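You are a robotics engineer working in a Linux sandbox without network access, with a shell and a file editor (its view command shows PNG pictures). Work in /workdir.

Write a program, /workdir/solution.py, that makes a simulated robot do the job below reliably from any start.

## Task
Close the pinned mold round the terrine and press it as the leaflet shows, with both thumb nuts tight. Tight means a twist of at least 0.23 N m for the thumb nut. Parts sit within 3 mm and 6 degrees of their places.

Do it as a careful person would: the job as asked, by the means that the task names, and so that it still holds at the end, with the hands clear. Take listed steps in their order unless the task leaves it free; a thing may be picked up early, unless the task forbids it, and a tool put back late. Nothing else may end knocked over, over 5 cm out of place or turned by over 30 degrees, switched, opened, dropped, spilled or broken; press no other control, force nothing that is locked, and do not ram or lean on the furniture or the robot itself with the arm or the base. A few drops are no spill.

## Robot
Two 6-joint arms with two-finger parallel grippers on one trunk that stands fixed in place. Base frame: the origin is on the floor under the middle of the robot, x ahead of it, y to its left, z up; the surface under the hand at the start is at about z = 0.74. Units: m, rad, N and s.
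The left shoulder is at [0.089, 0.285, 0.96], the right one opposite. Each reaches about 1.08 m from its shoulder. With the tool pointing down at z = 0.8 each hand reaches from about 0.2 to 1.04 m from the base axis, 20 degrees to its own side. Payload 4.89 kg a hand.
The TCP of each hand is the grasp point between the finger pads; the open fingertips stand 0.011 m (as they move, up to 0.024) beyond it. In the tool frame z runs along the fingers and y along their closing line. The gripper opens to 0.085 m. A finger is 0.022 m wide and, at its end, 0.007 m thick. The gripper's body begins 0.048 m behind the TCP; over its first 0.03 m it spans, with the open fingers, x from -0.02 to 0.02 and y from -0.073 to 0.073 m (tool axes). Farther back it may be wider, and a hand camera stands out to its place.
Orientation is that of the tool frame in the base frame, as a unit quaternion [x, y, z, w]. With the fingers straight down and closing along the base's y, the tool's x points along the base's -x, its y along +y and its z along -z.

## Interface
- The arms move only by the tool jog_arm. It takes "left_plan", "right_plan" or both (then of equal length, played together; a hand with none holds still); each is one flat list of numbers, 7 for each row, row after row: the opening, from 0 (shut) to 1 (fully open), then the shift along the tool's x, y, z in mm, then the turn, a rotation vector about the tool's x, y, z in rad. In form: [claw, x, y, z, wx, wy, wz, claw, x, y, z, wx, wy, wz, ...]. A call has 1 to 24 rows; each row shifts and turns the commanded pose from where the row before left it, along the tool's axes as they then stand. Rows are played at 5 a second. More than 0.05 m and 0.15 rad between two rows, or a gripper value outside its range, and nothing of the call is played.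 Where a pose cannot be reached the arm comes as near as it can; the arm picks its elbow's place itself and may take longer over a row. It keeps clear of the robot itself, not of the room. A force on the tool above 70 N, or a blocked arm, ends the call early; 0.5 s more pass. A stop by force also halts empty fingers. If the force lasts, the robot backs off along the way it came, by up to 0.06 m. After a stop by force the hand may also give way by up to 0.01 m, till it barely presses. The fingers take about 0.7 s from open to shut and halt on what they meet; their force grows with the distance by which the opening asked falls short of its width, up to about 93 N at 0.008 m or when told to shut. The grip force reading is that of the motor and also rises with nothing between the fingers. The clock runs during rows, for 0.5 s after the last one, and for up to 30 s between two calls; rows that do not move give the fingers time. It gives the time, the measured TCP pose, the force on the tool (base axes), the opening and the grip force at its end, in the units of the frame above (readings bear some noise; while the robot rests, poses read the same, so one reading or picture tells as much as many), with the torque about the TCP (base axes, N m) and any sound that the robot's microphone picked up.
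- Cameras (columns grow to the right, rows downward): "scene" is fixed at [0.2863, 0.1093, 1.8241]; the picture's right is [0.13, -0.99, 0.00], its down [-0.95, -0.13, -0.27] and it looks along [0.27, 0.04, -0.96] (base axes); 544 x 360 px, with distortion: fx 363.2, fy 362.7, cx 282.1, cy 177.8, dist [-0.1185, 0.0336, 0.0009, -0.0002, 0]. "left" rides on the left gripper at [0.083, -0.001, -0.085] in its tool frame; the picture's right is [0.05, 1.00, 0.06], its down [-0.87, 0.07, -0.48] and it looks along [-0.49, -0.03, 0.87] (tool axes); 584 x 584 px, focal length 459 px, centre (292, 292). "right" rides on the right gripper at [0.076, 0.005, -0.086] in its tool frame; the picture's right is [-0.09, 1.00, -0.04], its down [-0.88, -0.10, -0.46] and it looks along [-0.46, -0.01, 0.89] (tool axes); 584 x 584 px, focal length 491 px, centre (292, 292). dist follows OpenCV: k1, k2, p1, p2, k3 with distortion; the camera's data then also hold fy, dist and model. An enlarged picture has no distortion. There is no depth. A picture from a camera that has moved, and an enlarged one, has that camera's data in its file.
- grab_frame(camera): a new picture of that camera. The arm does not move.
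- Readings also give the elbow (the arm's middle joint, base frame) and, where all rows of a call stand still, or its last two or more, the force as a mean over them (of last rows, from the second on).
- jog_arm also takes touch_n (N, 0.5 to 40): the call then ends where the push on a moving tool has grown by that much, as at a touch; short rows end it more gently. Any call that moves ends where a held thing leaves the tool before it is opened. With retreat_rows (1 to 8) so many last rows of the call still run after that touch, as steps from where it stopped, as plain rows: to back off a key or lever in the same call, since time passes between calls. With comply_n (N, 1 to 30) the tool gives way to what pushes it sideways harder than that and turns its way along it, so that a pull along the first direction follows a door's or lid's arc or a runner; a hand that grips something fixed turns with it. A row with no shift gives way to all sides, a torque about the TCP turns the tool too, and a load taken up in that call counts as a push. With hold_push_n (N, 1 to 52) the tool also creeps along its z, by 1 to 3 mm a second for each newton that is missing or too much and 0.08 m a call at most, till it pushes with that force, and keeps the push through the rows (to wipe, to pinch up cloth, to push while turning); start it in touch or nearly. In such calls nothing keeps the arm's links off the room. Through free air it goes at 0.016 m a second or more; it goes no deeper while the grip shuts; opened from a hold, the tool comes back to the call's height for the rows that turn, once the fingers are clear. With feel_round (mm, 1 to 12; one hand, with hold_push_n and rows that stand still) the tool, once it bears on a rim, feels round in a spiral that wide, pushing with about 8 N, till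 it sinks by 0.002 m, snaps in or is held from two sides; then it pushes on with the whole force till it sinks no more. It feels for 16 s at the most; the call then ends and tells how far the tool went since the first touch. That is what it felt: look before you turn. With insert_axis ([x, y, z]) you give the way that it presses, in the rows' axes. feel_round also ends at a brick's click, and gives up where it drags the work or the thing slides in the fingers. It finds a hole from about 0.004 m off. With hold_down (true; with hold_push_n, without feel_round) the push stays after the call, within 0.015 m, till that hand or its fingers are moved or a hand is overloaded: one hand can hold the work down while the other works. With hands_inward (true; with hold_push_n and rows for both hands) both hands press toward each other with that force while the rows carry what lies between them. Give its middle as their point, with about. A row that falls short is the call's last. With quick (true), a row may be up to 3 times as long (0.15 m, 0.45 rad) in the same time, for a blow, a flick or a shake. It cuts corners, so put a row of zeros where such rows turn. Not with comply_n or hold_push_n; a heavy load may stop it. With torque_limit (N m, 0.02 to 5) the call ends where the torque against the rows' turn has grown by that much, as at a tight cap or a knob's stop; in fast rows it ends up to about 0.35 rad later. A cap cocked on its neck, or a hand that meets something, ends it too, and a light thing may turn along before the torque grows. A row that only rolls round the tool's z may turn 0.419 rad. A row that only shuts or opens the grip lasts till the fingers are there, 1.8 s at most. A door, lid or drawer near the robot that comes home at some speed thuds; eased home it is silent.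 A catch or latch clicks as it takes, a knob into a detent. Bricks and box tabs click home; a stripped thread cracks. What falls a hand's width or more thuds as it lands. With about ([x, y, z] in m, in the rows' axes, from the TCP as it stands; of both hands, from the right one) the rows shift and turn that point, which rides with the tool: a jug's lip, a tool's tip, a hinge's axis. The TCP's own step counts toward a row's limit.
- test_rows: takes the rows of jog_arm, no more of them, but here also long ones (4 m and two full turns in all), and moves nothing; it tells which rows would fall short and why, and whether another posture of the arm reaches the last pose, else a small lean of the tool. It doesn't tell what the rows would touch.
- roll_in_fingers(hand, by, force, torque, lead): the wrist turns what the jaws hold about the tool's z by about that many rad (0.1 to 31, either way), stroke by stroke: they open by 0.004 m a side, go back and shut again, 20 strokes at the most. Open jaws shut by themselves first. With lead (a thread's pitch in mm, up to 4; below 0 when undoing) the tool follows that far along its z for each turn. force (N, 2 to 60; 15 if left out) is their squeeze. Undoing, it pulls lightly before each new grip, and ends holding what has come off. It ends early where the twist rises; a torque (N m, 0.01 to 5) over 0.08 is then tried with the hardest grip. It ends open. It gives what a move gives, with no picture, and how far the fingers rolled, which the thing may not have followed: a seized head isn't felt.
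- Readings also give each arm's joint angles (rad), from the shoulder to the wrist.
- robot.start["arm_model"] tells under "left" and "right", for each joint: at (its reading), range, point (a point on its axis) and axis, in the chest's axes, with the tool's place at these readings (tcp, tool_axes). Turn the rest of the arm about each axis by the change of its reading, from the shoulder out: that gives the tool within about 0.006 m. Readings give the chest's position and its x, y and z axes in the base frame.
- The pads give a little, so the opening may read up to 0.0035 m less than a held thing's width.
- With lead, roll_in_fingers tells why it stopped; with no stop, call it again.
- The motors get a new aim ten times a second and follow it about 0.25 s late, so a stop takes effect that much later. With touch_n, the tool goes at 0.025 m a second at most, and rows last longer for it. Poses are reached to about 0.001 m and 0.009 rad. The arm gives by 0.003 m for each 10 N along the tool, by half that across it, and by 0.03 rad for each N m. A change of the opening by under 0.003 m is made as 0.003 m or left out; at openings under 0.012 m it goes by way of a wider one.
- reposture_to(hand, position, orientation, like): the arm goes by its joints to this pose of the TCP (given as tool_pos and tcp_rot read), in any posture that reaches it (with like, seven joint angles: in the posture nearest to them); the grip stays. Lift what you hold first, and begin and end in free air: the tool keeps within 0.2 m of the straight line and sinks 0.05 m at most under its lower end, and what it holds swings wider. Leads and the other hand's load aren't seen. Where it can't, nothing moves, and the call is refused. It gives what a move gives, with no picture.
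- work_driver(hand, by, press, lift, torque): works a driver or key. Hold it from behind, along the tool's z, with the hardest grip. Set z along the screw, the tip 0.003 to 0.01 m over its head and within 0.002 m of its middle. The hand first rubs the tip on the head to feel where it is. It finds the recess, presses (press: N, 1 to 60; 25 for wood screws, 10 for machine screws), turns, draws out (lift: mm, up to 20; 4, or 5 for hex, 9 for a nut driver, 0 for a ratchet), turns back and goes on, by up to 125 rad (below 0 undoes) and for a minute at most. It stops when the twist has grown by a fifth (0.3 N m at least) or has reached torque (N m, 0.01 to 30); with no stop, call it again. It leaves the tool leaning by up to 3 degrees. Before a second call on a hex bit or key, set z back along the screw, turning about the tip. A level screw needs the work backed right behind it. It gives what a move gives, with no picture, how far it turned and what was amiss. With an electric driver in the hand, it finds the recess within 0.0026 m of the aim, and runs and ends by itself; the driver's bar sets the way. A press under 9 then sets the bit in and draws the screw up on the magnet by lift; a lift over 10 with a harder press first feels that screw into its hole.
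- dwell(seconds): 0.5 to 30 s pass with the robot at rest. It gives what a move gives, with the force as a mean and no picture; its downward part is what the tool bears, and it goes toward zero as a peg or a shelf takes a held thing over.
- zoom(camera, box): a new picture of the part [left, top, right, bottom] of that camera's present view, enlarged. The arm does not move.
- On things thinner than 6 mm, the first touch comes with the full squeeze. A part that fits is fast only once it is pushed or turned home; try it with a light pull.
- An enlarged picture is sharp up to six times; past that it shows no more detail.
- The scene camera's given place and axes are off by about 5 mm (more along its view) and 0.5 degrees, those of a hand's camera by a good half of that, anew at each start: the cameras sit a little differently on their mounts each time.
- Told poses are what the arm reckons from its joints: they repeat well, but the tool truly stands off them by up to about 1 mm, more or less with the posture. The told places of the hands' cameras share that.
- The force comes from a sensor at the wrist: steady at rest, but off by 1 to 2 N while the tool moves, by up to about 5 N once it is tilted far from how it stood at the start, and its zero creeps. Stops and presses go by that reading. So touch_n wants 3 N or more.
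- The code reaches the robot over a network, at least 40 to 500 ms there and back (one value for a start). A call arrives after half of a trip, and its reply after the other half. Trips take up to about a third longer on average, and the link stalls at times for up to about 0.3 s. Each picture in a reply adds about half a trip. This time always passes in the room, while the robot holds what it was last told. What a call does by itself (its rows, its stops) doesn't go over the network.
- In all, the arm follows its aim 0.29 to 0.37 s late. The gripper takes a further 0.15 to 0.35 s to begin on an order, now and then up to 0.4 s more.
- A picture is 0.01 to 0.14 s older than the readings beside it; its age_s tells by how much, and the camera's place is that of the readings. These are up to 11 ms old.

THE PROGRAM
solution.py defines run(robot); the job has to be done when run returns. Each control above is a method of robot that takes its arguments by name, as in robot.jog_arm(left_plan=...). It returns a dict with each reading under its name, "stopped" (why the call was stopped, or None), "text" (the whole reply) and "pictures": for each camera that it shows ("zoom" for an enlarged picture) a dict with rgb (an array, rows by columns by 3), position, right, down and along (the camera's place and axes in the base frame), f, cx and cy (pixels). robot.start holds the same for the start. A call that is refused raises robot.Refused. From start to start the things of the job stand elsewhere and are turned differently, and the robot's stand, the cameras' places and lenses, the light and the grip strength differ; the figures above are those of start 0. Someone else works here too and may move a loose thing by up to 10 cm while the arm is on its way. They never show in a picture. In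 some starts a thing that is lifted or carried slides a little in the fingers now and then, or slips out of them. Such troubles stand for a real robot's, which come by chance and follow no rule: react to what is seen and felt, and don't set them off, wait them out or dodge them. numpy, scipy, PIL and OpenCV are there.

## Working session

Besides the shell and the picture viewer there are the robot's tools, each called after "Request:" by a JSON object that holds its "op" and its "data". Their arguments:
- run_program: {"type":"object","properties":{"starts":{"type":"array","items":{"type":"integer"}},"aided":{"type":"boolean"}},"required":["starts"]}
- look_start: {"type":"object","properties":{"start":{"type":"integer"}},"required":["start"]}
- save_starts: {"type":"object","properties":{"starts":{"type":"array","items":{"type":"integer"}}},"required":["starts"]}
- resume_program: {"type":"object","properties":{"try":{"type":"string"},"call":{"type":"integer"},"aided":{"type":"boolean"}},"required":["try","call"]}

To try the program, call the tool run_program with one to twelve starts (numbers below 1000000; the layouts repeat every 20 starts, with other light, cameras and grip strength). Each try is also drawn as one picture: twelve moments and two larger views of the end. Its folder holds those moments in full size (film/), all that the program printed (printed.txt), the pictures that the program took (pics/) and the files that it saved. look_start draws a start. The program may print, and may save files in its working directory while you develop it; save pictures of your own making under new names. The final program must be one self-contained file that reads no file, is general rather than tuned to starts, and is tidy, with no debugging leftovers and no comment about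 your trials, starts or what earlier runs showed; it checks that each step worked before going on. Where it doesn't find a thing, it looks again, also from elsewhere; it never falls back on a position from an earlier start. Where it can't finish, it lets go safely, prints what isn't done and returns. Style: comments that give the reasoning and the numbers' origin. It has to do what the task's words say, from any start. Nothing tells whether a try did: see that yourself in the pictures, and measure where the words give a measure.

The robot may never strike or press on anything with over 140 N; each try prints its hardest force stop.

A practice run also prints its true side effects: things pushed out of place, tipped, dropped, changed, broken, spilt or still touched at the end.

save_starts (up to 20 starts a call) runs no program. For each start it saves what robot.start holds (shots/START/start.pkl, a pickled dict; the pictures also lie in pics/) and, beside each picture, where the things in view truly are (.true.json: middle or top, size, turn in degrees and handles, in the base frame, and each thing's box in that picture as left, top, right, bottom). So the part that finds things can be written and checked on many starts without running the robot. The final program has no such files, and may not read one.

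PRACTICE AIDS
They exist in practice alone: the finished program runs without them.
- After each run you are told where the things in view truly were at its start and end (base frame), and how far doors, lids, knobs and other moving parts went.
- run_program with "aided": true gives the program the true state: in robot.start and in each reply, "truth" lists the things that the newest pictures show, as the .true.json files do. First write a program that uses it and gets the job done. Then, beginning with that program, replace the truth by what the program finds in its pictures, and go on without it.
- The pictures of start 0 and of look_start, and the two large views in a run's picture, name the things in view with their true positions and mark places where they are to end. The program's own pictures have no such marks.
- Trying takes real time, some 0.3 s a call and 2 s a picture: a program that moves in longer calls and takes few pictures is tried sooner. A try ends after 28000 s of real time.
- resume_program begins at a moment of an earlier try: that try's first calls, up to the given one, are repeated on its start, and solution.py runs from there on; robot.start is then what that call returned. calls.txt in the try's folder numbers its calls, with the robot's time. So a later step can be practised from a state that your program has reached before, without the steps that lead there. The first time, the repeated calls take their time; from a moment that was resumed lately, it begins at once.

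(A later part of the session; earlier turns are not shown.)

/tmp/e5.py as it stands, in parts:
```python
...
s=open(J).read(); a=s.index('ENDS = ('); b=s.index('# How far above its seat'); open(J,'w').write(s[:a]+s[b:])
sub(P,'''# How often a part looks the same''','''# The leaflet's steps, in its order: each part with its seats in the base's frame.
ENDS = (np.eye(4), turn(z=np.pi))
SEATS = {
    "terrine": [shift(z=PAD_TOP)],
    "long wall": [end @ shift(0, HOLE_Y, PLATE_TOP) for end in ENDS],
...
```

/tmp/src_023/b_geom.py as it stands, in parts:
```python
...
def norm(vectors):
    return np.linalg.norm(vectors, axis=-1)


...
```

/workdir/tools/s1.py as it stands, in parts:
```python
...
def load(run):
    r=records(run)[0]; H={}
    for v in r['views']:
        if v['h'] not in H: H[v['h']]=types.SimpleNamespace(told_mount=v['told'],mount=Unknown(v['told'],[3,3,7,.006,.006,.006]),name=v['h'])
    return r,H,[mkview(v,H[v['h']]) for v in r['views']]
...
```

```bash
cd /workdir; cat runs/034_start82/printed.txt; ls runs/034_start82/pics | sed -n '1,3p'; ls runs/034_start82/pics | wc -l; python3 - <<'E'
import json,glob
for n in range(559,575):
    for f in sorted(glob.glob(f'/workdir/runs/034_start82/pics/{n}_*.json')):
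        d=json.load(open(f)); print(f.split('/')[-1], d.get('position'))
E
cat src/g_bench.py
```

```text
Setback: the bar is not where it was
turned 1.24 nudged 0.16 twist 0.39 [0.29, 0.5, 0.49, 0.45, 0.32, 0.31] 
Setback: the left hand met something on its way
turned 1.06 nudged 0.11 twist 0.72 [0.42, 0.62, 0.77, 0.87, 0.92, 0.72] stopped in row 23 
turned -1.26 nudged -0.12 twist 0.42 [0.01, 0.1, 0.28, 0.58, 0.71, 0.84] 
Setback: the right hand met something on its way
turned -0.46 nudged -0.11 twist 0.64 [0.58, 0.47, 0.6, 0.7, 0.76, 0.71] stopped in row 14 
The mold is closed and pressed, and both thumb nuts are tight.
time 1578.0 calls 749
000_left.json
000_left.png
000_right.json
586
563_zoom.json [0.5227, 0.1075, 1.0189]
564_zoom.json [0.3976, 0.3131, 1.1115]
568_zoom.json [0.7509, 0.0655, 1.0163]
571_zoom.json [0.7509, 0.066, 0.8844]


# ---------------------------------------------------------------------------
# What stands on the table, and how the hands get about over it
# ---------------------------------------------------------------------------

# Large parts come first: a small one is not looked for on them, where their holes would pass for it.
STOCK = {"bar": 1, "rack": 1, "plate": 1, "terrine": 1, "long wall": 2, "short wall": 2, "pin": 4, "nut": 2, "spacer": 2}
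# The patch of the table that the arms reach, as its middle and half its sides.
PATCH = (650, 0), (450, 660)
DISCORD = np.array([1, 1, 1, 0.001, 0.001, 0.002])


class Bench:
    def __init__(self, robot):
        self.hands = [Hand(robot, "left"), Hand(robot, "right")]
        self.size, self.shapes, self.table = 1.0, make_shapes(1.0), 740.0
        self.base, self.loose, self.placed, self.tight_nuts = None, [], [], 0
        # Points on the things that are no parts of the press, on flat things' edges, and where parts have stood.
        self.clutter, self.marks, self.stands = np.zeros((0, 3)), None, []
        self.surveys, self.first_views, self.discord = 0, [], None
        # What has failed is not the first choice again: the tool's poses of all grips, and places that proved empty.
        self.tried, self.empty = [], []
        # A part that has left a hand and is not known to be in its seat, as it was when last held.
        self.stray = None
        # The hand that is holding a part out to the other one, if any.
        self.giver = None

    def other(self, hand):
        return self.hands[hand is self.hands[0]]

    def outer_first(self):
        """The order in which the hands get to their own sides without meeting."""
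        return sorted(self.hands, key=lambda hand: -hand.side * hand.pose[1, 3])

    def bodies(self, but=None):
        return [body for body in [self.base, *self.loose, *self.placed] if body is not but]

    def parts(self, kind):
        return [part for part in self.loose if part.kind == kind]

    def sized(self, seat):
        return shift(*(self.size - 1) * seat[:3, 3]) @ seat

    def seated(self, kind, seat):
        """The part that has been put into a seat, if any."""
        return next((part for part in self.placed
                     if part.kind == kind and norm((part.now() - self.base.pose @ seat)[:2, 3]) < 10), None)

    def count_placed(self, part, seat):
        self.stray = None
        self.loose.remove(part)
        self.placed.append(part.at(lambda: self.base.pose @ seat))

    def obstacles(self, but=None):
        """Points on the upper edges of all that a hand must not touch."""
        return np.vstack([self.clutter, *(body.tops() for body in self.bodies(but))])

    def buried(self, tool, tips):
        """Whether fingertips would come down through a part, or into the table by more than a survey errs."""
        low, high = apply(tool, tips), apply(way_out(tool, 150) @ tool, tips)
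        return low[:, 2].min() < self.table - 2.5 or any(body.hides(low, high, 0).any() for body in self.bodies())

    def suits(self, hand, pose, rise):
        """Whether a hand gets to a pose and straight up from it, with its camera and wrist (65 mm in radius) off the table."""
        if not (hand.reaches(pose) and hand.reaches(shift(z=rise) @ pose)):
            return False
        bulk = np.vstack([shape.corners() for shape in hand.body().shapes[-5:]])
        return min(apply(pose, bulk)[:, 2].min(), hand.wrist_joints(pose)[:, 2].min() - 75) > self.table + 10

    def aloft(self, hand, pose, extra=0):
        """The pose above, where the hand and its load clear the studs by 20 mm, drawn in as far as the arm needs."""
        hanging = pose[2, 3] - apply(pose @ hand.load.pose, hand.load.corners())[:, 2].min() if hand.load else 0
        rise = max(self.table + STUD_TOP * self.size + 20 + max(hanging, 30) + extra - pose[2, 3], 0)
        inward = unit(hand.shoulder[:2] - pose[:2, 3])
        return max((shift(*way * inward, rise) @ pose for way in range(0, 200, 5)), key=hand.reaches)

    def travel(self, hand, goal):
        """Up and across to above a goal, by a higher way if tall things stand near the low one."""

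        def bumps(pose):
            return (hand.crowding(shift(z=-15) @ pose, hand.asked, self.clutter) > 0
                    or hand.load and hand.load.at(shift(z=-15) @ pose @ hand.load.pose).lands_on(self.clutter, 15).any())

        start = shift(z=max(goal[2, 3] - hand.pose[2, 3], 0) if self.giver else 0) @ hand.pose
        for extra in (0, 50, 100, 150):
            route = [self.aloft(hand, pose, extra) for pose in (start, goal)]
            if not any(bumps(pose) for pose in hand.way(*route, 30, 0.3)):
                break
        for pose in [*route, self.aloft(hand, goal)]:
            if apart(pose, hand.pose) > 3.5:
                hand.go(pose)

    def lookout(self, hand):
        """Where a free hand watches from: on its own side, square to the mold, aimed so high that it sees over its fingers."""
        middle, square = apply(self.base.pose, [0, 0, 150]), yaw_of(self.base.pose) + np.pi / 2
        headings = sorted(hand.side * np.radians(np.arange(55, 130, 10)), key=lambda way: abs(wrap(way - square, np.pi)))
        return max((hand.aimed(middle, heading, 1.1, 470) for heading in headings), key=hand.reaches)

    def watch(self, hand):
        # The watching arm's readings are off by up to 1 mm against those of the working one.
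        pose, self.discord = self.lookout(hand), Unknown(np.eye(4), DISCORD)
        if apart(pose, hand.pose) > 30:
            hand.asked = FULL_OPENING
            self.travel(hand, pose)

    def stand_by(self, hand):
        self.travel(hand, shift(420, 400 * hand.side, self.table + 340) @ DOWN)

    def overhead(self, hand, x, y, height=470):
        """The pose whose camera looks down from over a place. Far out it leans, to take in tall things."""
        camera = shift(x, y, self.table + height) @ turn(y=-0.25 * (x > 700))
        return camera @ hand.aimed(np.zeros(3), -hand.side * np.pi / 2, 0, 0)

    def sweep(self):
        """Pairs of pictures of the whole table, which overlap by half."""
        # Each new survey looks from a little elsewhere.
        aside = (0, -40, 40)[self.surveys % 3]
        stations = np.add([(600, 420), (790, 420), (790, 140), (600, 140), (400, 140), (400, 420)], aside)
        self.surveys += 1
        for hand in self.outer_first():
            hand.asked = FULL_OPENING
            self.travel(hand, self.overhead(hand, *stations[-1] * (1, hand.side)))
        views = []
        for hand, (x, y), half in itertools.product(self.hands, stations, (17, -17)):
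            hand.go(self.overhead(hand, x + half, hand.side * (y - half)))
            views.append(hand.look())
        return views

    def circle_stray(self):
        """Closer pictures from four sides of the place where a part was lost."""
        x, y, _ = self.stray.middle()
        hand, views = self.hands[int(y < 0)], []
        for ahead, aside in ((90, 90), (90, -90), (-90, -90), (-90, 90)):
            self.travel(hand, self.overhead(hand, np.clip(x, 400, 740) + ahead, np.clip(y, -400, 400) + hand.side * aside, 400))
            views.append(hand.look())
        self.stand_by(hand)
        return views

    def find_base(self, views):
        """On a coarse chart, since at first neither its size, the table's height nor the cameras' errors are known."""
        chart, options = Chart(views, *PATCH, 4), []
        for size in (self.size,) if self.base else (0.94, 1.0, 1.06):
            base = Body("base", make_shapes(size)["base"], None)
            for votes, pose in chart.candidates(Body("base", base.shapes[:2], UPRIGHT), self.table, 3):
                place = Unknown(pose, [10, 10, 0, 0, 0, 0.1] if self.base else [10, 10, 10, 0, 0, 0.1, 0.03])
                lines = outlines(views, [base.at(place)])
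                if lines:
                    fit(lines, [place], (8, 8, 6, 6, 4, 4, 3, 2))
                    score, grown = votes + match(lines), size * (1 + place.offset[6])
                    place.offset[6] = 0
                    options.append((score, grown, place()))
        return max(options, key=lambda option: option[0])[1:]

    def circle_base(self):
        """Views of the base from all round: steep ones that also show the finger pads, and flat ones."""
        middle, steep, flat = apply(self.base.pose, [0, 0, 50]), [], []
        for hand in self.hands:
            self.watch(self.other(hand))
            for heading in (3.6, 0.5):
                poses = [hand.aimed(middle, hand.side * heading, slant, 430) for slant in (0.4, 0.2, 0, -0.2)]
                self.travel(hand, max(poses, key=hand.reaches))
                steep.append(hand.look())
            flat.append(self.other(hand).look(middle, 190))
            self.watch(hand)
        return steep, flat

    def calibrate(self, steep, flat):
        """Fits the base, its size and both cameras' mounts."""
        views, mounts = steep + flat, [hand.mount for hand in self.hands]
        for mount in mounts:
            pads = [Outline(view, view.pads(), []) for view in steep]
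            scan(pads, mount, {0: 6, 1: 6, 2: 12})
            fit(pads, [mount])
        # Each view first finds the base by itself; tied to the others too early, it could settle one edge off.
        for view in views:
            view.error = Unknown(np.eye(4), [10, 10, 10, 0.02, 0.02, 0.02], shift(z=450))
            search([view], [self.base], [], [view.error], [{0: play, 1: play, 2: 2 * play} for play in (6, 15)])
        base = Unknown(self.base.pose, [10, 10, 10, 0.001, 0.001, 0.1, 0.03])
        for play in (3, 1, 0.4):
            for view in views:
                view.error.spread[:6] = [play] * 3 + [play / 600] * 3
            lines = outlines(views, [self.base.at(base)]) + [Outline(view, view.pads(), []) for view in steep]
            fit(lines, [base, *mounts, *(view.error for view in views)], (2, 1.5, 1, 0.8))
        if min(match([line]) for line in lines) < FOUND:
            self.base = None
            for mount in mounts:
                mount.offset[:] = 0
            raise Setback("the base of the press was not found")
        size, base.offset[6] = self.size * (1 + base.offset[6]), 0
        self.set_base(size, base())

    def set_base(self, size, pose):
        self.size, self.shapes, self.table = size, make_shapes(size), pose[2, 3]
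        self.base = Body("base", self.shapes["base"], pose)

    def refine(self, part, views, play):
        """Moves a loose part's pose onto its pictures, by up to play mm, and gives its outlines."""
        # The terrine and the plate may rest on the edge of a board, pins lean in their rack, and what fell may lie on anything.
        rise, tilt = {"terrine": (2.5, 0.05), "plate": (2.5, 0.05), "pin": (1.5, 0.02)}.get(part.kind, (1.5, 0.003))
        spin, scans = 0.1 if SYMMETRY[part.kind] else 0, []
        if tilt_of(part.pose) > 0.09 or self.giver:
            rise, tilt, spin, scans = 4, 0.1, 0.1, [{2: 5, 3: 0.13, 4: 0.13}]
        pose = Unknown(part.pose, [play, play, rise, tilt, tilt, spin], inverse(part.pose) @ shift(*part.middle()))
        others = self.bodies(part) + ([self.giver.body()] if self.giver else [])
        search(views, [part.at(pose)], others, [pose], [{0: play, 1: play} | ({5: play / 100} if spin else {}), *scans])
        part.pose = pose()
        return outlines(views, [part], others)

    def on_table(self, chart, model):
        """Likely poses for a part that rests on the table, on a board or in the rack."""
        rests, poses = FALLEN.get(model.kind, []), []
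        if model.kind == "pin":
            poses += [rack.pose @ shift(self.size * x, 0, self.size * RACK_FLOOR)
                      for rack in self.parts("rack") for x in RACK_HOLES]
        else:
            rests = [UPRIGHT, *rests]
        for rest, board in itertools.product(rests, (0, 8)):
            found = chart.candidates(model.resting(rest), self.table + board, STOCK[model.kind] + 3, self.loose)
            poses += [pose for _, pose in found]
        return poses

    def on_others(self, views, part):
        """Likely poses for a stray part that has come to rest in a seat, or on or against other parts."""
        # Parts bounce and roll by up to about 150 mm.
        chart = Chart(views, part.middle()[:2], 150 + norm(part.corners()).max(), 1.4, self.bodies())
        heights = np.arange(self.table, max([self.table + 40, *(body.tops()[:, 2].max() + 8 for body in self.placed)]), 8)
        found = [option for slant in slants(part.kind) for z in heights for option in chart.candidates(part.resting(slant), z, 4)]
        skeleton = np.vstack([part.at(UPRIGHT).edges(np.full(3, 1000 * side), 8)[0] for side in SIDES])

        def rests_there(pose):
            points = apply(pose, skeleton)
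            return (any(body.covers(points, 5).any() for body in self.bodies())
                    and np.any([body.covers(points, -1) for body in self.bodies()], 0).mean() < 0.1)

        poses, middles = [self.base.pose @ self.sized(seat) for seat in SEATS[part.kind]], []
        for _, pose in sorted(found, key=lambda option: -option[0]):
            # A few guesses at each place do, so that other places get their turn.
            middle = part.at(pose).middle()
            if len(middles) < 50 and sum(norm((middle - other)[:2]) < 15 for other in middles) < 5 and rests_there(pose):
                poses.append(pose)
                middles.append(middle)
        return poses

    def adopt(self, views, parts, count, known):
        """Adds the likeliest of some parts of one kind to the loose ones; known are the places of that kind so far."""
        explained, options = outlines(views, self.bodies()), []
        features = {view: [line.features() for line in explained if line.view is view] for view in views}
        trees = {view: KDTree(np.vstack([np.zeros(4), *features[view]])) for view in views}
        for part in parts:
            lines = self.refine(part, views, 2.5)
            for line in lines:
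                line.leave_out(trees[line.view])
            lines = [line for line in lines if len(line.points) >= 4]
            # Chance edges seldom agree in many views, and a part most likely stands upright, or near where it was.
            score = match(lines) - 0.3 / max(len(lines), 1)
            way = min((norm((part.middle() - body.middle())[:2]) for body in known), default=150 * tilt_of(part.pose))
            doubt = min(way, 450) / 1500 + 0.15 * sum(norm(part.middle() - place) < 15 for place in self.empty)
            # Where no part stood at first, edges that were there from the start belong to something else.
            if all(norm(part.pose[:2, 3] - stand) > 15 for stand in self.stands):
                doubt += max(match(outlines(self.first_views, [part], self.placed)) - 0.2, 0)
            if score > 0.75 * FOUND:
                options.append((score - doubt, part))
        for _, part in sorted(options, key=lambda option: -option[0]):
            if count and self.has_room(part):
                self.loose.append(part)
                count -= 1

    def knocked(self, views):
        """Until a short wall holds them, a falling part can push the terrine aside and throw the long walls over."""
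        if any(part.kind == "short wall" for part in self.placed):
            return []
        return [part for part in self.placed
                if match(outlines(views, [part], self.bodies())) < FOUND / (2 if part.kind == "terrine" else 1)]

    def find_parts(self, views):
        """Stray parts come last, when all that they might lie on is known."""
        chart, before, self.loose = Chart(views, *PATCH, 1.4), self.loose, []
        strays = self.knocked(views) + ([self.stray] if self.stray else [])
        self.placed = [part for part in self.placed if part not in strays]
        for kind, count in STOCK.items():
            model, known = Body(kind, self.shapes[kind], None), [body for body in before if body.kind == kind]
            count -= sum(body.kind == kind for body in self.placed + strays)
            if count:
                self.adopt(views, map(model.at, [body.pose for body in known] + self.on_table(chart, model)), count, known)
        for part in strays:
            self.adopt(views, map(part.at, self.on_table(chart, part) + self.on_others(views, part)), 1, [part])
        self.marks = np.vstack([chart.marks(4 * np.round(self.table / 4) + board) for board in (0, 8)])
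        if not self.first_views:
            self.first_views, self.stands = views, [body.now()[:2, 3] for body in self.bodies()]

    def has_room(self, part):
        """Whether most of a part lies clear of the bodies found before it. One that lies over its like is an echo of it."""
        points = part.rims(4)[0]
        covered = [body.covers(points - [0, 0, 50], 2) if body.kind == part.kind else body.covers(points, 0)
                   for body in self.bodies()]
        return np.any(covered, 0).mean() < 0.3

    def find_clutter(self, views):
        points = np.vstack([relief(first, second, self.table) for first, second in zip(views[::2], views[1::2])])
        # A true edge fills a 6 mm cell with points and goes on in the cells beside it; a false match stands alone.
        cells, counts = np.unique(np.round(points / 6), axis=0, return_counts=True)
        points = 6 * cells[counts >= 8]
        # Gleams on bare metal seem to float above it.
        for body, (above, around) in itertools.product(self.bodies(), ((0, 18), (100, 5))):
            points = points[~body.covers(points - [0, 0, above], around)]
        self.clutter = points[KDTree(points).query_ball_point(points, 20, return_length=True) >= 6]

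    def survey(self):
        views, first = self.sweep(), self.base is None
        self.set_base(*self.find_base(views[::2]))
        if first:
            self.find_clutter(views)
            self.calibrate(*self.circle_base())
        self.find_parts(views[::2] + (self.circle_stray() if self.stray else []))
        self.find_clutter(views)

    def bare_places(self, kind):
        """Upright poses at the roomiest places in easy reach. Between two things there is surely table."""
        places = [shift(*(first + share * (second - first)), self.table)
                  for first, second in itertools.combinations(self.stands, 2) for share in (0.1, 0.3, 0.5, 0.7, 0.9)]
        places = [place for place in places if any(hand.reaches(place @ shift(80) @ DOWN) for hand in self.hands)]
        yaws = np.arange(0, 2 * np.pi / (SYMMETRY[kind] or 12) - 0.01, np.pi / 6)
        poses = np.array([[place @ turn(z=yaw) for yaw in yaws] for place in places])
        rims = Body(kind, self.shapes[kind], UPRIGHT).rims(15)[0]
        feet = np.array([[apply(pose, rims)[:, :2] for pose in row] for row in poses])
        # The fingers want 30 mm more room from what stands up; a handful of marks is only grain.
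        room = np.minimum(KDTree(self.obstacles()[:, :2]).query(feet)[0] - 30, KDTree(self.marks).query(feet, [15])[0][..., 0] - 15)
        room = room.min(-1)
        return [pose for index in np.argsort(-room.max(1))[:6] for pose in poses[index][room[index] > 0]]

    def locate_base(self, views, others):
        """Fits the base and the arms' discord to the working and the watching hand's views, and gives the base's unknown."""
        level, options = shift(*self.base.pose[:2, 3], self.table) @ turn(z=yaw_of(self.base.pose)), []
        # The watcher sees far more of the base and may outvote the working hand, which then gets to lead.
        for leading, discord, plays in ((views, self.discord, (2, 12)), (views[:1], Unknown(np.eye(4), DISCORD), (2, 5))):
            base, views[1].error = Unknown(level, [2, 2, 0.7, 0.0007, 0.0007, 0.02]), discord
            bodies = [self.base.at(base)]
            search(leading, bodies, others, [base, discord], [{0: play, 1: play, 5: play / 150} for play in plays])
            search(views, bodies, others, [discord, base], [{0: play, 1: play} for play in (0.1, 3)])
            options.append(([match(outlines([view], bodies, others)) for view in views], base, discord))
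            if min(options[-1][0]) > SURE:
                break
        matches, base, views[1].error = max(options, key=lambda option: sum(option[0]))
        if max(matches) < FOUND:
            raise Setback("the base is not where it was")
        return base

    def examine(self, hand, part, pose, scans, jumps=()):
        """Finds the base, and a part in the hand or on the base, in the same two pictures, so that errors cancel."""
        views = [hand.look(), self.other(hand).look(apply(self.base.pose, [0, 0, 85]), 180 * self.size)]
        hand.pose, others = views[0].tool, [body for body in self.placed if body is not part] + [hand.body(views[0].tool)]
        base = self.locate_base(views, others + [part.at((hand.pose if hand.load else self.base.pose) @ pose())])
        bodies = [part.at(lambda: (hand.pose if hand.load else base()) @ pose()), self.base.at(base)]
        if search(views, bodies, others, [pose, base, views[1].error], scans, jumps) < 0.75 * FOUND:
            raise Setback(f"the {part.kind} is not where it should be")
        # While the watching arm rests, its error changes little.
        self.base.pose, self.discord = base(), Unknown(views[1].error(), 0.3 * DISCORD)
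        return pose()
```

```bash
cd /workdir; cat > solution.py <<'E'
import numpy as np
def run(robot):
    def show(tag, r):
        print(tag, np.round(1000*np.array(r['left_tool_pos']),1), r['left_wrist_force'], r['left_moment'], round(1000*r['left_opening'],1), r['left_joint angles'][-1], r['stopped'], [l for l in r['text'].split('\n') if not l.startswith(('left_','right_','chest','t:','stops so','left j','right j'))])
    show('start', robot.start)
    r = robot.jog_arm(left_plan=[0.0]*7*6 + ([0.0]*6+[0.07])*18, hold_push_n=30, torque_limit=0.8); show('turn', r)
    r = robot.dwell(seconds=1); show('dwell', r)
    r = robot.jog_arm(left_plan=[42.7/85,0,0,0,0,0,0]*2); show('open', r)
    r = robot.dwell(seconds=1); show('dwell', r)
    r = robot.jog_arm(left_plan=[42.7/85,0,0,-5,0,0,0]*4); show('up20', r)
E
```

```text
(no output)
```

Request:
{"op": "resume_program", "data": {"try": "034_start82", "call": 561}}

```text
start 82: the program ran to its end; ended at 1161 s after 5 calls; force stops 0; side effects: the hand isn't clear of press nut0; picture: runs/035_start82/film.png
truly, at the start (base frame, m): terrine press base middle [0.493, -0.095, 0.815], turned -104.0 degrees; pork terrine middle [0.554, -0.38, 0.77], turned -68.0 degrees; long mold wall middle [0.563, 0.183, 0.776], turned -73.0 degrees; long mold wall middle [0.712, 0.174, 0.776], turned -106.0 degrees; short mold wall middle [0.993, 0.098, 0.776], turned -170.0 degrees; short mold wall middle [0.732, -0.009, 0.776], turned 60.0 degrees; mold pin middle [0.901, -0.091, 0.794], turned -121.0 degrees; mold pin middle [0.881, -0.123, 0.794], turned -121.0 degrees; mold pin middle [0.861, -0.156, 0.794], turned -121.0 degrees; mold pin middle [0.842, -0.189, 0.794], turned -121.0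 degrees; pressing plate middle [0.823, -0.517, 0.765], turned 109.0 degrees; press bar middle [0.788, -0.138, 0.752], turned -106.0 degrees; press spacer middle [0.708, -0.139, 0.752], turned -31.0 degrees; press spacer middle [0.746, 0.1, 0.752], turned 19.0 degrees; thumb nut middle [0.651, -0.175, 0.755], turned -137.0 degrees; thumb nut middle [0.746, 0.146, 0.755], turned 6.0 degrees
truly, at the end (base frame, m): terrine press base middle [0.493, -0.095, 0.815], turned -104.0 degrees; long mold wall middle [0.462, -0.086, 0.786], turned -104.0 degrees; long mold wall middle [0.525, -0.103, 0.786], turned -104.0 degrees; short mold wall middle [0.471, -0.182, 0.786], turned -104.0 degrees; short mold wall middle [0.516, -0.007, 0.786], turned 76.0 degrees; mold pin middle [0.548, -0.013, 0.792], turned -75.0 degrees; mold pin middle [0.502, -0.192, 0.792], turned -105.0 degrees; pressing plate middle [0.492, -0.095, 0.826], turned 75.0 degrees; press bar middle [0.493, -0.095, 0.85], turned -104.0 degrees; press spacer middle [0.463, -0.212, 0.862], turned -15.0 degrees; press spacer middle [0.524, 0.023, 0.862], turned -25.0 degrees; thumb nut middle [0.523, 0.023, 0.876], turned -70.0 degrees; thumb nut middle [0.463, -0.213, 0.882], turned 121.0 degrees; small yellow board middle [0.658, -0.425, 0.751], turned -92.0 degrees; pin holder middle [0.872, -0.14, 0.763], turned -121.0 degrees
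start [523.1  23.3 893.1] [0.7, -1.6, -0.4] [0.24, 0.12, 0.0] 41.8 0.483 None []
turn [523.8  21.3 879.6] [-3.6, -2.9, 25.2] [0.16, 0.13, 0.34] 30.1 -0.766 None []
dwell [523.8  21.3 879.6] [-4.0, -2.9, 24.2] [0.1, 0.06, 0.26] 30.1 -0.77 None []
open [523.8  21.3 879.6] [-0.6, -1.2, -0.6] [0.18, -0.05, 0.01] 42.5 -0.77 None []
dwell [523.8  21.3 879.5] [-0.8, -1.3, -0.3] [0.19, -0.09, 0.01] 42.5 -0.77 None []
up20 [522.9  23.4 886.8] [-0.5, -0.3, -1.1] [0.06, -0.05, 0.0] 42.5 -0.773 None []
```

```bash
cd /workdir; for r in runs/034_*; do echo $r $(grep -A3 "torque grew" $r/log.txt | grep INSPECT | sed 's/.*dpart *\(\[[^]]*\]\).*/\1/'); grep turned $r/printed.txt | cut -c1-100; done; python3 - <<'E'
import json
for n in (563,564,565,566,567):
    try:
        d=json.load(open(f'/workdir/runs/034_start82/pics/{n}_zoom.json')); print(n,d)
    except Exception as e: print(n,e)
E
cat > solution.py <<'E'
import numpy as np, cv2
def run(robot):
    ims=[]
    def pic():
        p = robot.start['pictures'].get('right') or robot.grab_frame(camera='right')['pictures']['right']
        d = np.array([0.523,0.023,0.875]) - np.array(p['position'])
        u = d@p['right']/(d@p['along'])*p['f']+p['cx']; v = d@p['down']/(d@p['along'])*p['f']+p['cy']
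        a = robot.zoom(camera='right', box=[int(u-45),int(v-45),int(u+45),int(v+45)])['pictures']['zoom']['rgb']
        b = robot.zoom(camera='left', box=[142,200,442,500])['pictures']['zoom']['rgb']
        ims.append(np.vstack([cv2.resize(np.array(x,np.uint8),(400,400)) for x in (a,b)]))
    def show(tag, r):
        print(tag, r['t'], np.round(1000*np.array(r['left_tool_pos']),1), r['left_wrist_force'], r['left_moment'], round(1000*r['left_opening'],1), r['left_joint angles'][-1], r['stopped'])
    show('start', robot.start); pic()
    r = robot.jog_arm(left_plan=[0.0]*7*6, hold_push_n=30, torque_limit=0.8); show('shut', r); pic()
    r = robot.jog_arm(left_plan=([0.0]*6+[0.07])*9, hold_push_n=30, torque_limit=0.8); show('turn', r); pic()
    r = robot.jog_arm(left_plan=[42.7/85,0,0,0,0,0,0]*2); show('open', r); pic()
    cv2.imwrite('seq.png', np.hstack(ims)[...,::-1])
E
```

```text
runs/034_start112 [0. 0.1 1. ] [ 0. -0.4 1.1]
turned 0.22 nudged 0.11 twist 0.69 [0.5, 0.71, 0.71, 0.58, 0.89, 0.72] stopped in row 10 
turned -0.28 nudged -0.12 twist 0.72 [0.63, 0.7, 0.78, 0.82, 0.61, 0.78] stopped in row 11 
runs/034_start67 [-0.2 0.2 14.8] [ 0.3 -0.3 14.5]
turned 0.73 nudged 0.12 twist 0.25 [0.18, 0.42, 0.29, 0.2, 0.25, 0.15] stopped in row 18 
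turned 0.83 nudged 0.12 twist 0.42 [0.37, 0.5, 0.55, 0.31, 0.33, 0.49] stopped in row 19 
runs/034_start77 [-0.2 -0.2 2.7] [0.4 0.2 4.4]
turned -0.55 nudged -0.11 twist 0.69 [0.42, 0.65, 0.7, 0.82, 0.76, 0.8] stopped in row 15 
turned -0.81 nudged -0.11 twist 0.67 [0.32, 0.61, 0.8, 0.74, 0.85, 0.73] stopped in row 19 
runs/034_start78 [ 0. -0.3 15.7] [ 0.1 0.4 15.2]
turned 0.48 nudged 0.12 twist 0.61 [0.41, 0.81, 0.55, 0.58, 0.67, 0.63] stopped in row 14 
turned -0.59 nudged -0.12 twist 0.49 [0.49, 0.55, 0.55, 0.4, 0.49, 0.45] stopped in row 16 
runs/034_start79 [-0.2 -0.1 12.7] [ 0.1 0. 12.1]
turned 1.13 nudged 0.11 twist 0.71 [0.31, 0.73, 0.82, 0.81, 0.65, 0.95] stopped in row 24 
turned -1.00 nudged -0.11 twist 0.70 [0.46, 0.66, 0.72, 0.67, 0.84, 0.84] stopped in row 22 
runs/034_start82 [-0.2 -0.3 14.1] [0.1 0.6 7.3]
turned 1.24 nudged 0.16 twist 0.39 [0.29, 0.5, 0.49, 0.45, 0.32, 0.31] 
turned 1.06 nudged 0.11 twist 0.72 [0.42, 0.62, 0.77, 0.87, 0.92, 0.72] stopped in row 23 
turned -1.26 nudged -0.12 twist 0.42 [0.01, 0.1, 0.28, 0.58, 0.71, 0.84] 
turned -0.46 nudged -0.11 twist 0.64 [0.58, 0.47, 0.6, 0.7, 0.76, 0.71] stopped in row 14 
runs/034_start83 [-0.3 0.3 0.3] [ 0.2 -0.5 3.8]
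turned -0.39 nudged -0.11 twist 0.64 [0.21, 0.65, 0.84, 0.68, 0.65, 0.79] stopped in row 13 
turned -0.80 nudged -0.10 twist 0.62 [0.31, 0.7, 0.7, 0.64, 0.66, 0.71] stopped in row 19 
runs/034_start91 [-0.3 -0.2 13.5] [ 0.4 0.3 12.8]
turned 0.85 nudged 0.12 twist 0.42 [0.32, 0.41, 0.38, 0.5, 0.52, 0.39] stopped in row 19 
turned -1.03 nudged -0.13 twist 0.30 [0.3, 0.3, 0.22, 0.3, 0.34, 0.34] stopped in row 23 
563 {'position': [0.5227, 0.1075, 1.0189], 'right': [0.9974, 0.0712, -0.0087], 'down': [0.067, -0.8824, 0.4655], 'along': [0.0254, -0.465, -0.885], 'f': 571.8, 'cx': 292.0, 'cy': 292.0, 'age_s': 0.114}
564 {'position': [0.3976, 0.3131, 1.1115], 'right': [0.968, 0.249, -0.0302], 'down': [0.1386, -0.4306, 0.8919], 'along': [0.209, -0.8675, -0.4513], 'f': 845.8, 'cx': 293.6, 'cy': 392.6, 'age_s': 0.086}
565 [Errno 2] No such file or directory: '/workdir/runs/034_start82/pics/565_zoom.json'
566 [Errno 2] No such file or directory: '/workdir/runs/034_start82/pics/566_zoom.json'
567 [Errno 2] No such file or directory: '/workdir/runs/034_start82/pics/567_zoom.json'
```

Request:
{"op": "resume_program", "data": {"try": "034_start82", "call": 561}}

```text
start 82: the program ran to its end; ended at 1157 s after 15 calls; force stops 0; side effects: the hand isn't clear of press nut0; picture: runs/036_start82/film.png
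truly, at the start (base frame, m): terrine press base middle [0.493, -0.095, 0.815], turned -104.0 degrees; pork terrine middle [0.554, -0.38, 0.77], turned -68.0 degrees; long mold wall middle [0.563, 0.183, 0.776], turned -73.0 degrees; long mold wall middle [0.712, 0.174, 0.776], turned -106.0 degrees; short mold wall middle [0.993, 0.098, 0.776], turned -170.0 degrees; short mold wall middle [0.732, -0.009, 0.776], turned 60.0 degrees; mold pin middle [0.901, -0.091, 0.794], turned -121.0 degrees; mold pin middle [0.881, -0.123, 0.794], turned -121.0 degrees; mold pin middle [0.861, -0.156, 0.794], turned -121.0 degrees; mold pin middle [0.842, -0.189, 0.794], turned -121.0 degrees; pressing plate middle [0.823, -0.517, 0.765], turned 109.0 degrees; press bar middle [0.788, -0.138, 0.752], turned -106.0 degrees; press spacer middle [0.708, -0.139, 0.752], turned -31.0 degrees; press spacer middle [0.746, 0.1, 0.752], turned 19.0 degrees; thumb nut middle [0.651, -0.175, 0.755], turned -137.0 degrees; thumb nut middle [0.746, 0.146, 0.755], turned 6.0 degrees
truly, at the end (base frame, m): terrine press base middle [0.493, -0.095, 0.815], turned -104.0 degrees; pork terrine middle [0.493, -0.095, 0.785], turned -104.0 degrees; long mold wall middle [0.462, -0.086, 0.786], turned -104.0 degrees; long mold wall middle [0.525, -0.103, 0.786], turned -104.0 degrees; short mold wall middle [0.471, -0.182, 0.786], turned -104.0 degrees; short mold wall middle [0.516, -0.007, 0.786], turned 76.0 degrees; mold pin middle [0.548, -0.013, 0.792], turned -75.0 degrees; mold pin middle [0.485, 0.003, 0.792], turned -104.0 degrees; mold pin middle [0.502, -0.192, 0.792], turned -105.0 degrees; pressing plate middle [0.492, -0.095, 0.826], turned 75.0 degrees; press bar middle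 [0.493, -0.095, 0.85], turned -104.0 degrees; press spacer middle [0.463, -0.212, 0.862], turned -15.0 degrees; press spacer middle [0.524, 0.023, 0.862], turned -25.0 degrees; thumb nut middle [0.523, 0.023, 0.876], turned -67.0 degrees; thumb nut middle [0.463, -0.213, 0.882], turned 121.0 degrees; small yellow board middle [0.658, -0.425, 0.751], turned -92.0 degrees
start 1144.2 [523.1  23.3 893.1] [0.7, -1.6, -0.4] [0.24, 0.12, 0.0] 41.8 0.483 None
shut 1148.2 [523.1  23.2 892.7] [-5.6, 2.7, 29.5] [0.35, 0.2, -0.1] 29.5 0.48 None
turn 1153.6 [524.3  22.3 887.9] [-2.1, -0.7, 25.7] [0.11, 0.11, 0.44] 30.4 -0.133 None
open 1156.3 [524.2  22.4 887.9] [0.4, -1.0, -0.7] [0.13, 0.09, 0.01] 42.8 -0.136 None
```

View /workdir/runs/036_start82/seq.png

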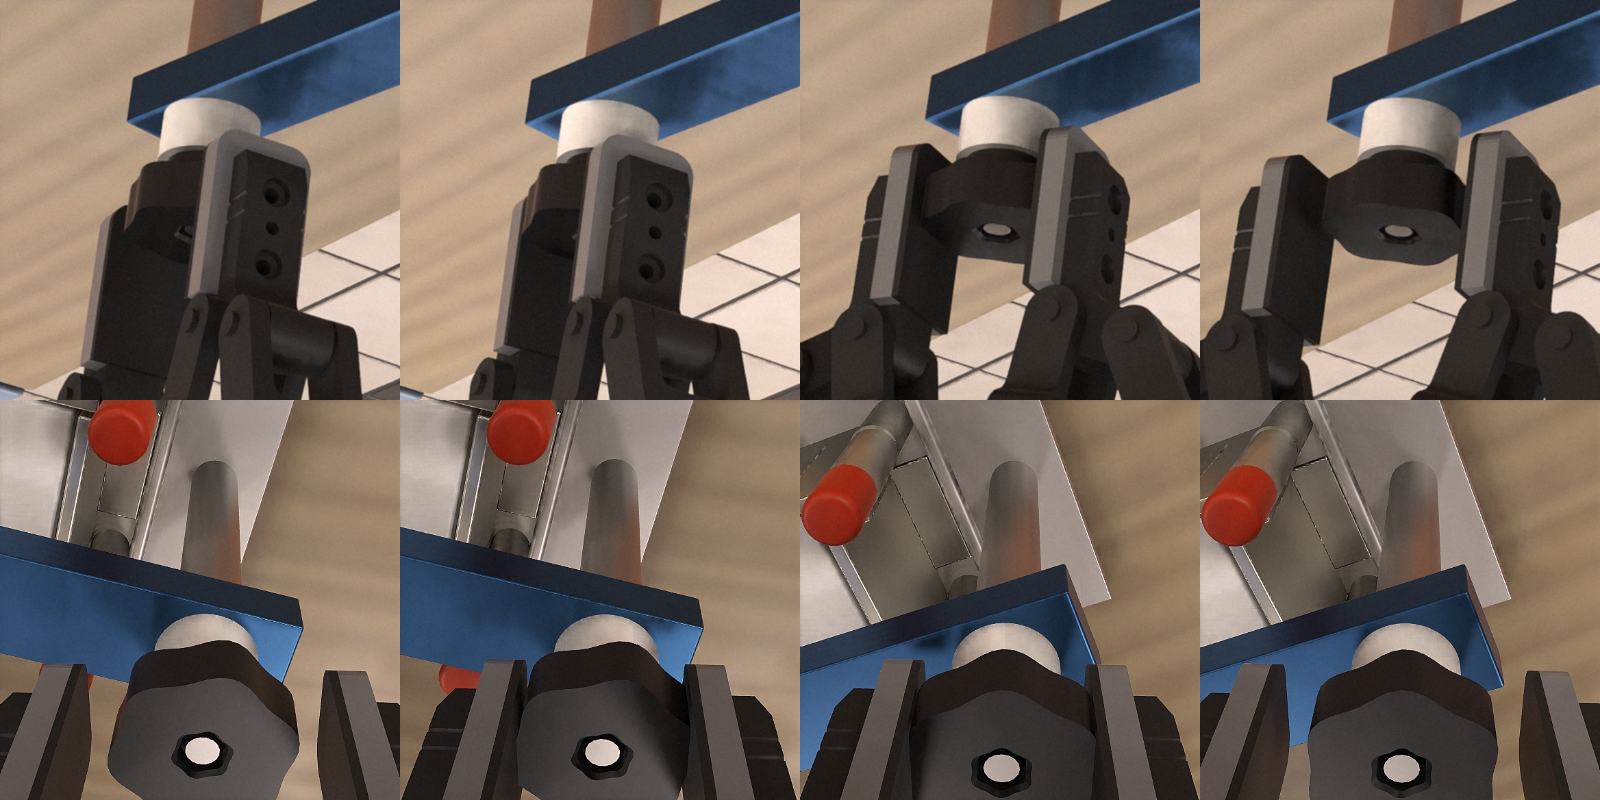

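```bash
cd /workdir; for r in 67 91 78; do grep -n "roll_in_fingers fingers\|torque grew" runs/034_start$r/log.txt | cut -c1-110; done
cat > exp/stroke_head.py <<'E'
import numpy as np
from scipy.spatial.transform import Rotation
class X:
    def __init__(s, robot, h): s.b, s.h, s.r = robot, h, robot.start; s.z0 = s.z(); s.j0 = s.j(); s.p0 = np.array(s.r[h+'_tool_pos'])
    def z(s): return 1000*s.r[s.h+'_tool_pos'][2]
    def j(s):
        m = Rotation.from_quat(s.r[s.h+'_tcp_rot']).as_matrix(); return np.degrees(np.arctan2(-m[1,0], -m[0,0]))
    def jog(s, rows, **k):
        s.r = s.b.jog_arm(**{s.h+'_plan': [float(x) for r in rows for x in r]}, **k); return s.r
    def truth(s):
        t = s.b.zoom(camera=s.h, box=[0,0,584,584]).get('truth') or []
        t = t if isinstance(t, list) else list(t.values())
        out = ''
        for q in t:
            if 'nut' in q['name'] and np.linalg.norm(np.array(q['middle'][:2])-s.p0[:2]) < .03 or 'base' in q['name']:
                out += f" {q['name'][-4:]} {[v for k,v in q.items() if 'turn' in k]}"
        return out
    def show(s, tag, truth=True):
        print(tag, 't', s.r['t'], f'sunk {s.z0-s.z():.1f} turned {s.j0-s.j():.0f} F', s.r[s.h+'_wrist_force'][2], 'M', s.r[s.h+'_moment'][2], 'w', round(1000*s.r[s.h+'_opening'],1), (s.r['stopped'] or '')[:18], s.truth() if truth else '')
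    def level(s):
        s.jog([[.5,0,0,0,0,0,0]]*2)
        for _ in range(3):
            if abs(s.z()-s.z0) > 1: s.jog([[.5,0,0,(s.z()-s.z0)/2,0,0,0]]*2)
    def probe(s, n=6):
        s.level(); s.show('levelled'); s.jog([[0]*7]*2); m = [s.r[s.h+'_moment'][2]]
        for i in range(n):
            s.jog([[0,0,0,0,0,0,.025]]); m.append(s.r[s.h+'_moment'][2])
        print('probe', m); s.jog([[.5,0,0,0,0,0,0]]*2); s.show('probed')
E
python3 - <<'E'
import json,glob
f=sorted(glob.glob('/workdir/shots/*/pics/*left.true.json'))[0]
d=json.load(open(f)); print(type(d), str(d)[:400])
E
cat exp/stroke_head.py - > solution.py <<'E'
def run(robot):
    x = X(robot, 'left'); x.show('start')
    for i in range(4):
        x.jog([[0]*7]*6 + [[0]*6+[.1]]*5 + [[.5]+[0]*6] + [[.5]+[0]*5+[.01], [.5]+[0]*5+[-.01]]*2, hold_push_n=30, torque_limit=.8); x.show('stroke', False)
        if x.r['stopped']: break
        print(x.truth())
    x.probe()
E
```

```text
395:[ 966.9 #479]   TEXT roll_in_fingers fingers rolled: 18.85 | strokes: 7
400:[1064.2 #487]   TEXT roll_in_fingers fingers rolled: 17.0 | strokes: 8 | stopped: the twist at the wrist r
404:[1077.2 #492]   STOP jog_arm stopped in row 18 (left hand): the torque grew by the amount asked; the comma
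412:[1161.6 #507]   TEXT roll_in_fingers fingers rolled: 18.675 | strokes: 7
417:[1259.3 #515]   TEXT roll_in_fingers fingers rolled: 16.371 | strokes: 8 | stopped: the twist at the wrist
421:[1270.3 #520]   STOP jog_arm stopped in row 19 (left hand): the torque grew by the amount asked; the comma
341:[ 760.6 #399]   TEXT roll_in_fingers fingers rolled: 18.675 | strokes: 7
346:[ 828.5 #407]   TEXT roll_in_fingers fingers rolled: 9.268 | strokes: 6 | stopped: the twist at the wrist 
350:[ 839.6 #412]   STOP jog_arm stopped in row 19 (left hand): the torque grew by the amount asked; the comma
359:[ 924.1 #428]   TEXT roll_in_fingers fingers rolled: 17.977 | strokes: 7
364:[ 990.0 #435]   TEXT roll_in_fingers fingers rolled: 9.861 | strokes: 6 | stopped: the twist at the wrist 
368:[1001.7 #440]   STOP jog_arm stopped in row 23 (right hand): the torque grew by the amount asked; the comm
446:[1030.7 #563]   TEXT roll_in_fingers fingers rolled: 18.85 | strokes: 7
451:[1129.9 #571]   TEXT roll_in_fingers fingers rolled: 16.965 | strokes: 8 | stopped: the twist at the wrist
455:[1140.6 #576]   STOP jog_arm stopped in row 14 (left hand): the torque grew by the amount asked; the comma
464:[1229.0 #592]   TEXT roll_in_fingers fingers rolled: 18.326 | strokes: 7
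469:[1324.6 #599]   TEXT roll_in_fingers fingers rolled: 17.331 | strokes: 8 | stopped: the twist at the wrist
473:[1339.2 #605]   STOP jog_arm stopped in row 16 (right hand): the torque grew by the amount asked; the comm
<class 'dict'> {'time_s': 0.0, 'things': [{'name': 'terrine press base', 'centre': [0.47, 0.104, 0.814], 'size': [0.304, 0.115, 0.149], 'yaw': -139.0, 'tilt': 0, 'foot_top_z': [0.74, 0.889], 'box': [0, 0, 138, 137]}, {'name': 'pork terrine', 'centre': [0.623, -0.177, 0.77], 'size': [0.173, 0.061, 0.05], 'yaw': 174.0, 'tilt': 4, 'foot_top_z': [0.74, 0.8]}, {'name': 'long mold wall', 'centre': [0.57, 0.409, 0.772]
```

```bash
cd /workdir; sed -i "s/q\['middle'\]/q['centre']/; s/\[v for k,v in q.items() if 'turn' in k\]/q['yaw']/; s/t = t if isinstance(t, list) else list(t.values())/t = t if isinstance(t, list) else t['things']/" exp/stroke_head.py solution.py
```

```text
(no output)
```

Request:
{"op": "resume_program", "data": {"try": "034_start82", "call": 561, "aided": true}}

```text
start 82: the program ran to its end; ended at 1170 s after 16 calls; force stops 0; side effects: the hand isn't clear of press nut0; picture: runs/037_start82/film.png
truly, at the start (base frame, m): terrine press base middle [0.493, -0.095, 0.815], turned -104.0 degrees; pork terrine middle [0.554, -0.38, 0.77], turned -68.0 degrees; long mold wall middle [0.563, 0.183, 0.776], turned -73.0 degrees; long mold wall middle [0.712, 0.174, 0.776], turned -106.0 degrees; short mold wall middle [0.993, 0.098, 0.776], turned -170.0 degrees; short mold wall middle [0.732, -0.009, 0.776], turned 60.0 degrees; mold pin middle [0.901, -0.091, 0.794], turned -121.0 degrees; mold pin middle [0.881, -0.123, 0.794], turned -121.0 degrees; mold pin middle [0.861, -0.156, 0.794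], turned -121.0 degrees; mold pin middle [0.842, -0.189, 0.794], turned -121.0 degrees; pressing plate middle [0.823, -0.517, 0.765], turned 109.0 degrees; press bar middle [0.788, -0.138, 0.752], turned -106.0 degrees; press spacer middle [0.708, -0.139, 0.752], turned -31.0 degrees; press spacer middle [0.746, 0.1, 0.752], turned 19.0 degrees; thumb nut middle [0.651, -0.175, 0.755], turned -137.0 degrees; thumb nut middle [0.746, 0.146, 0.755], turned 6.0 degrees
truly, at the end (base frame, m): terrine press base middle [0.493, -0.095, 0.815], turned -104.0 degrees; pork terrine middle [0.493, -0.095, 0.785], turned -104.0 degrees; long mold wall middle [0.462, -0.086, 0.786], turned -104.0 degrees; long mold wall middle [0.525, -0.103, 0.786], turned -104.0 degrees; short mold wall middle [0.471, -0.182, 0.786], turned -104.0 degrees; short mold wall middle [0.516, -0.007, 0.786], turned 76.0 degrees; mold pin middle [0.548, -0.013, 0.792], turned -75.0 degrees; mold pin middle [0.485, 0.003, 0.792], turned -104.0 degrees; mold pin middle [0.502, -0.192, 0.792], turned -105.0 degrees; pressing plate middle [0.492, -0.095, 0.826], turned 75.0 degrees; press bar middle [0.493, -0.095, 0.85], turned -104.0 degrees; press spacer middle [0.462, -0.212, 0.862], turned -15.0 degrees; press spacer middle [0.524, 0.023, 0.862], turned -25.0 degrees; thumb nut middle [0.523, 0.023, 0.876], turned -68.0 degrees; thumb nut middle [0.463, -0.213, 0.882], turned 121.0 degrees; small yellow board middle [0.658, -0.425, 0.751], turned -92.0 degrees
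start t 1144.2 sunk 0.0 turned 0 F -0.4 M 0.0 w 41.8   base -104.0  nut -47.0
stroke t 1151.7 sunk 16.0 turned 29 F 30.7 M -0.18 w 41.8  
 base -104.0  nut -66.0
stroke t 1154.9 sunk 13.9 turned 33 F 2.0 M -0.5 w 30.1 stopped in row 9 ( 
levelled t 1157.7 sunk 0.5 turned 32 F -0.1 M -0.01 w 42.5   base -104.0  nut -66.0
probe [0.19, 0.46, 0.5, 0.32, 0.46, 0.41, 0.4]
probed t 1170.2 sunk 0.1 turned 41 F 0.5 M -0.02 w 42.8   base -104.0  nut -68.0
```

```bash
cd /workdir
cat exp/stroke_head.py - > solution.py <<'E'
def run(robot):
    x = X(robot, 'left'); x.show('start')
    x.jog([[0]*7]*6 + [[0]*6+[.07]]*18, hold_push_n=30, torque_limit=.8); x.show('pushed stroke', False)
    x.probe()
    for i in range(2):
        x.jog([[0]*7]*1 + [[0]*6+[.14]]*4, torque_limit=1.0); x.show('free stroke', False)
        x.probe()
E
```

```text
(no output)
```

Request:
{"op": "resume_program", "data": {"try": "034_start67", "call": 491, "aided": true}}

```text
start 67: the program ran to its end; ended at 1126 s after 38 calls; force stops 0; side effects: the hand isn't clear of press nut0; picture: runs/038_start67/film.png
truly, at the start (base frame, m): terrine press base middle [0.478, 0.06, 0.807], turned 169.0 degrees; pork terrine middle [0.574, -0.195, 0.765], turned -139.0 degrees; long mold wall middle [0.577, 0.282, 0.765], turned -97.0 degrees; long mold wall middle [0.629, 0.35, 0.765], turned -76.0 degrees; short mold wall middle [0.401, 0.244, 0.765], turned -7.0 degrees; short mold wall middle [0.755, 0.29, 0.765], turned -53.0 degrees; mold pin middle [0.793, 0.088, 0.784], turned -91.0 degrees; mold pin middle [0.791, 0.045, 0.784], turned -91.0 degrees; mold pin middle [0.79, 0.003, 0.784], turned -91.0 degrees; mold pin middle [0.789, -0.039, 0.784], turned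 -91.0 degrees; pressing plate middle [0.757, -0.281, 0.752], turned -97.0 degrees; press bar middle [0.696, -0.004, 0.739], turned -74.0 degrees; press spacer middle [0.702, 0.234, 0.739], turned 15.0 degrees; press spacer middle [0.796, -0.166, 0.739], turned 175.0 degrees; thumb nut middle [0.826, 0.344, 0.741], turned -143.0 degrees; thumb nut middle [0.904, -0.32, 0.741], turned -118.0 degrees
truly, at the end (base frame, m): terrine press base middle [0.478, 0.061, 0.807], turned 168.0 degrees; long mold wall middle [0.471, 0.025, 0.776], turned 169.0 degrees; long mold wall middle [0.485, 0.096, 0.776], turned 168.0 degrees; short mold wall middle [0.575, 0.042, 0.776], turned -11.0 degrees; short mold wall middle [0.38, 0.081, 0.776], turned 169.0 degrees; mold pin middle [0.371, 0.046, 0.782], turned -101.0 degrees; mold pin middle [0.385, 0.116, 0.782], turned -162.0 degrees; mold pin middle [0.584, 0.076, 0.782], turned -41.0 degrees; mold pin middle [0.571, 0.006, 0.782], turned -101.0 degrees; pressing plate middle [0.478, 0.061, 0.82], turned -12.0 degrees; press bar middle [0.478, 0.06, 0.847], turned 168.0 degrees; press spacer middle [0.346, 0.087, 0.859], turned -26.0 degrees; press spacer middle [0.609, 0.033, 0.859], turned -166.0 degrees; thumb nut middle [0.346, 0.088, 0.874], turned 34.0 degrees; thumb nut middle [0.609, 0.034, 0.882], turned 34.0 degrees; small yellow board middle [0.59, -0.244, 0.736], turned -77.0 degrees
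start t 1070.7 sunk 0.0 turned 0 F 0.8 M 0.03 w 46.1   base 169.0  nut 64.0
pushed stroke t 1078.8 sunk 14.5 turned 57 F 1.4 M -0.45 w 32.3 stopped in row 22  
levelled t 1081.6 sunk -0.1 turned 57 F 0.1 M 0.0 w 42.2   base 169.0  nut 50.0
probe [0.26, 0.5, 0.46, 0.34, 0.49, 0.54, 0.63]
probed t 1092.5 sunk 0.3 turned 64 F 0.1 M 0.0 w 42.9   base 169.0  nut 44.0
free stroke t 1095.4 sunk 0.6 turned 96 F 1.6 M 0.53 w 32.6  
levelled t 1097.9 sunk 0.6 turned 96 F 0.5 M 0.01 w 42.2   base 169.0  nut 37.0
probe [-0.18, 0.66, 0.65, 0.77, 0.71, 0.67, 0.62]
probed t 1108.6 sunk 0.5 turned 105 F 1.0 M 0.0 w 42.9   base 168.0  nut 36.0
free stroke t 1111.5 sunk 0.9 turned 137 F 0.9 M 0.66 w 33.3  
levelled t 1114.0 sunk 0.9 turned 137 F 0.6 M 0.03 w 42.9   base 168.0  nut 35.0
probe [0.14, 0.58, 0.53, 0.57, 0.47, 0.47, 0.5]
probed t 1125.5 sunk 1.1 turned 146 F 0.5 M 0.01 w 42.2   base 168.0  nut 34.0
```

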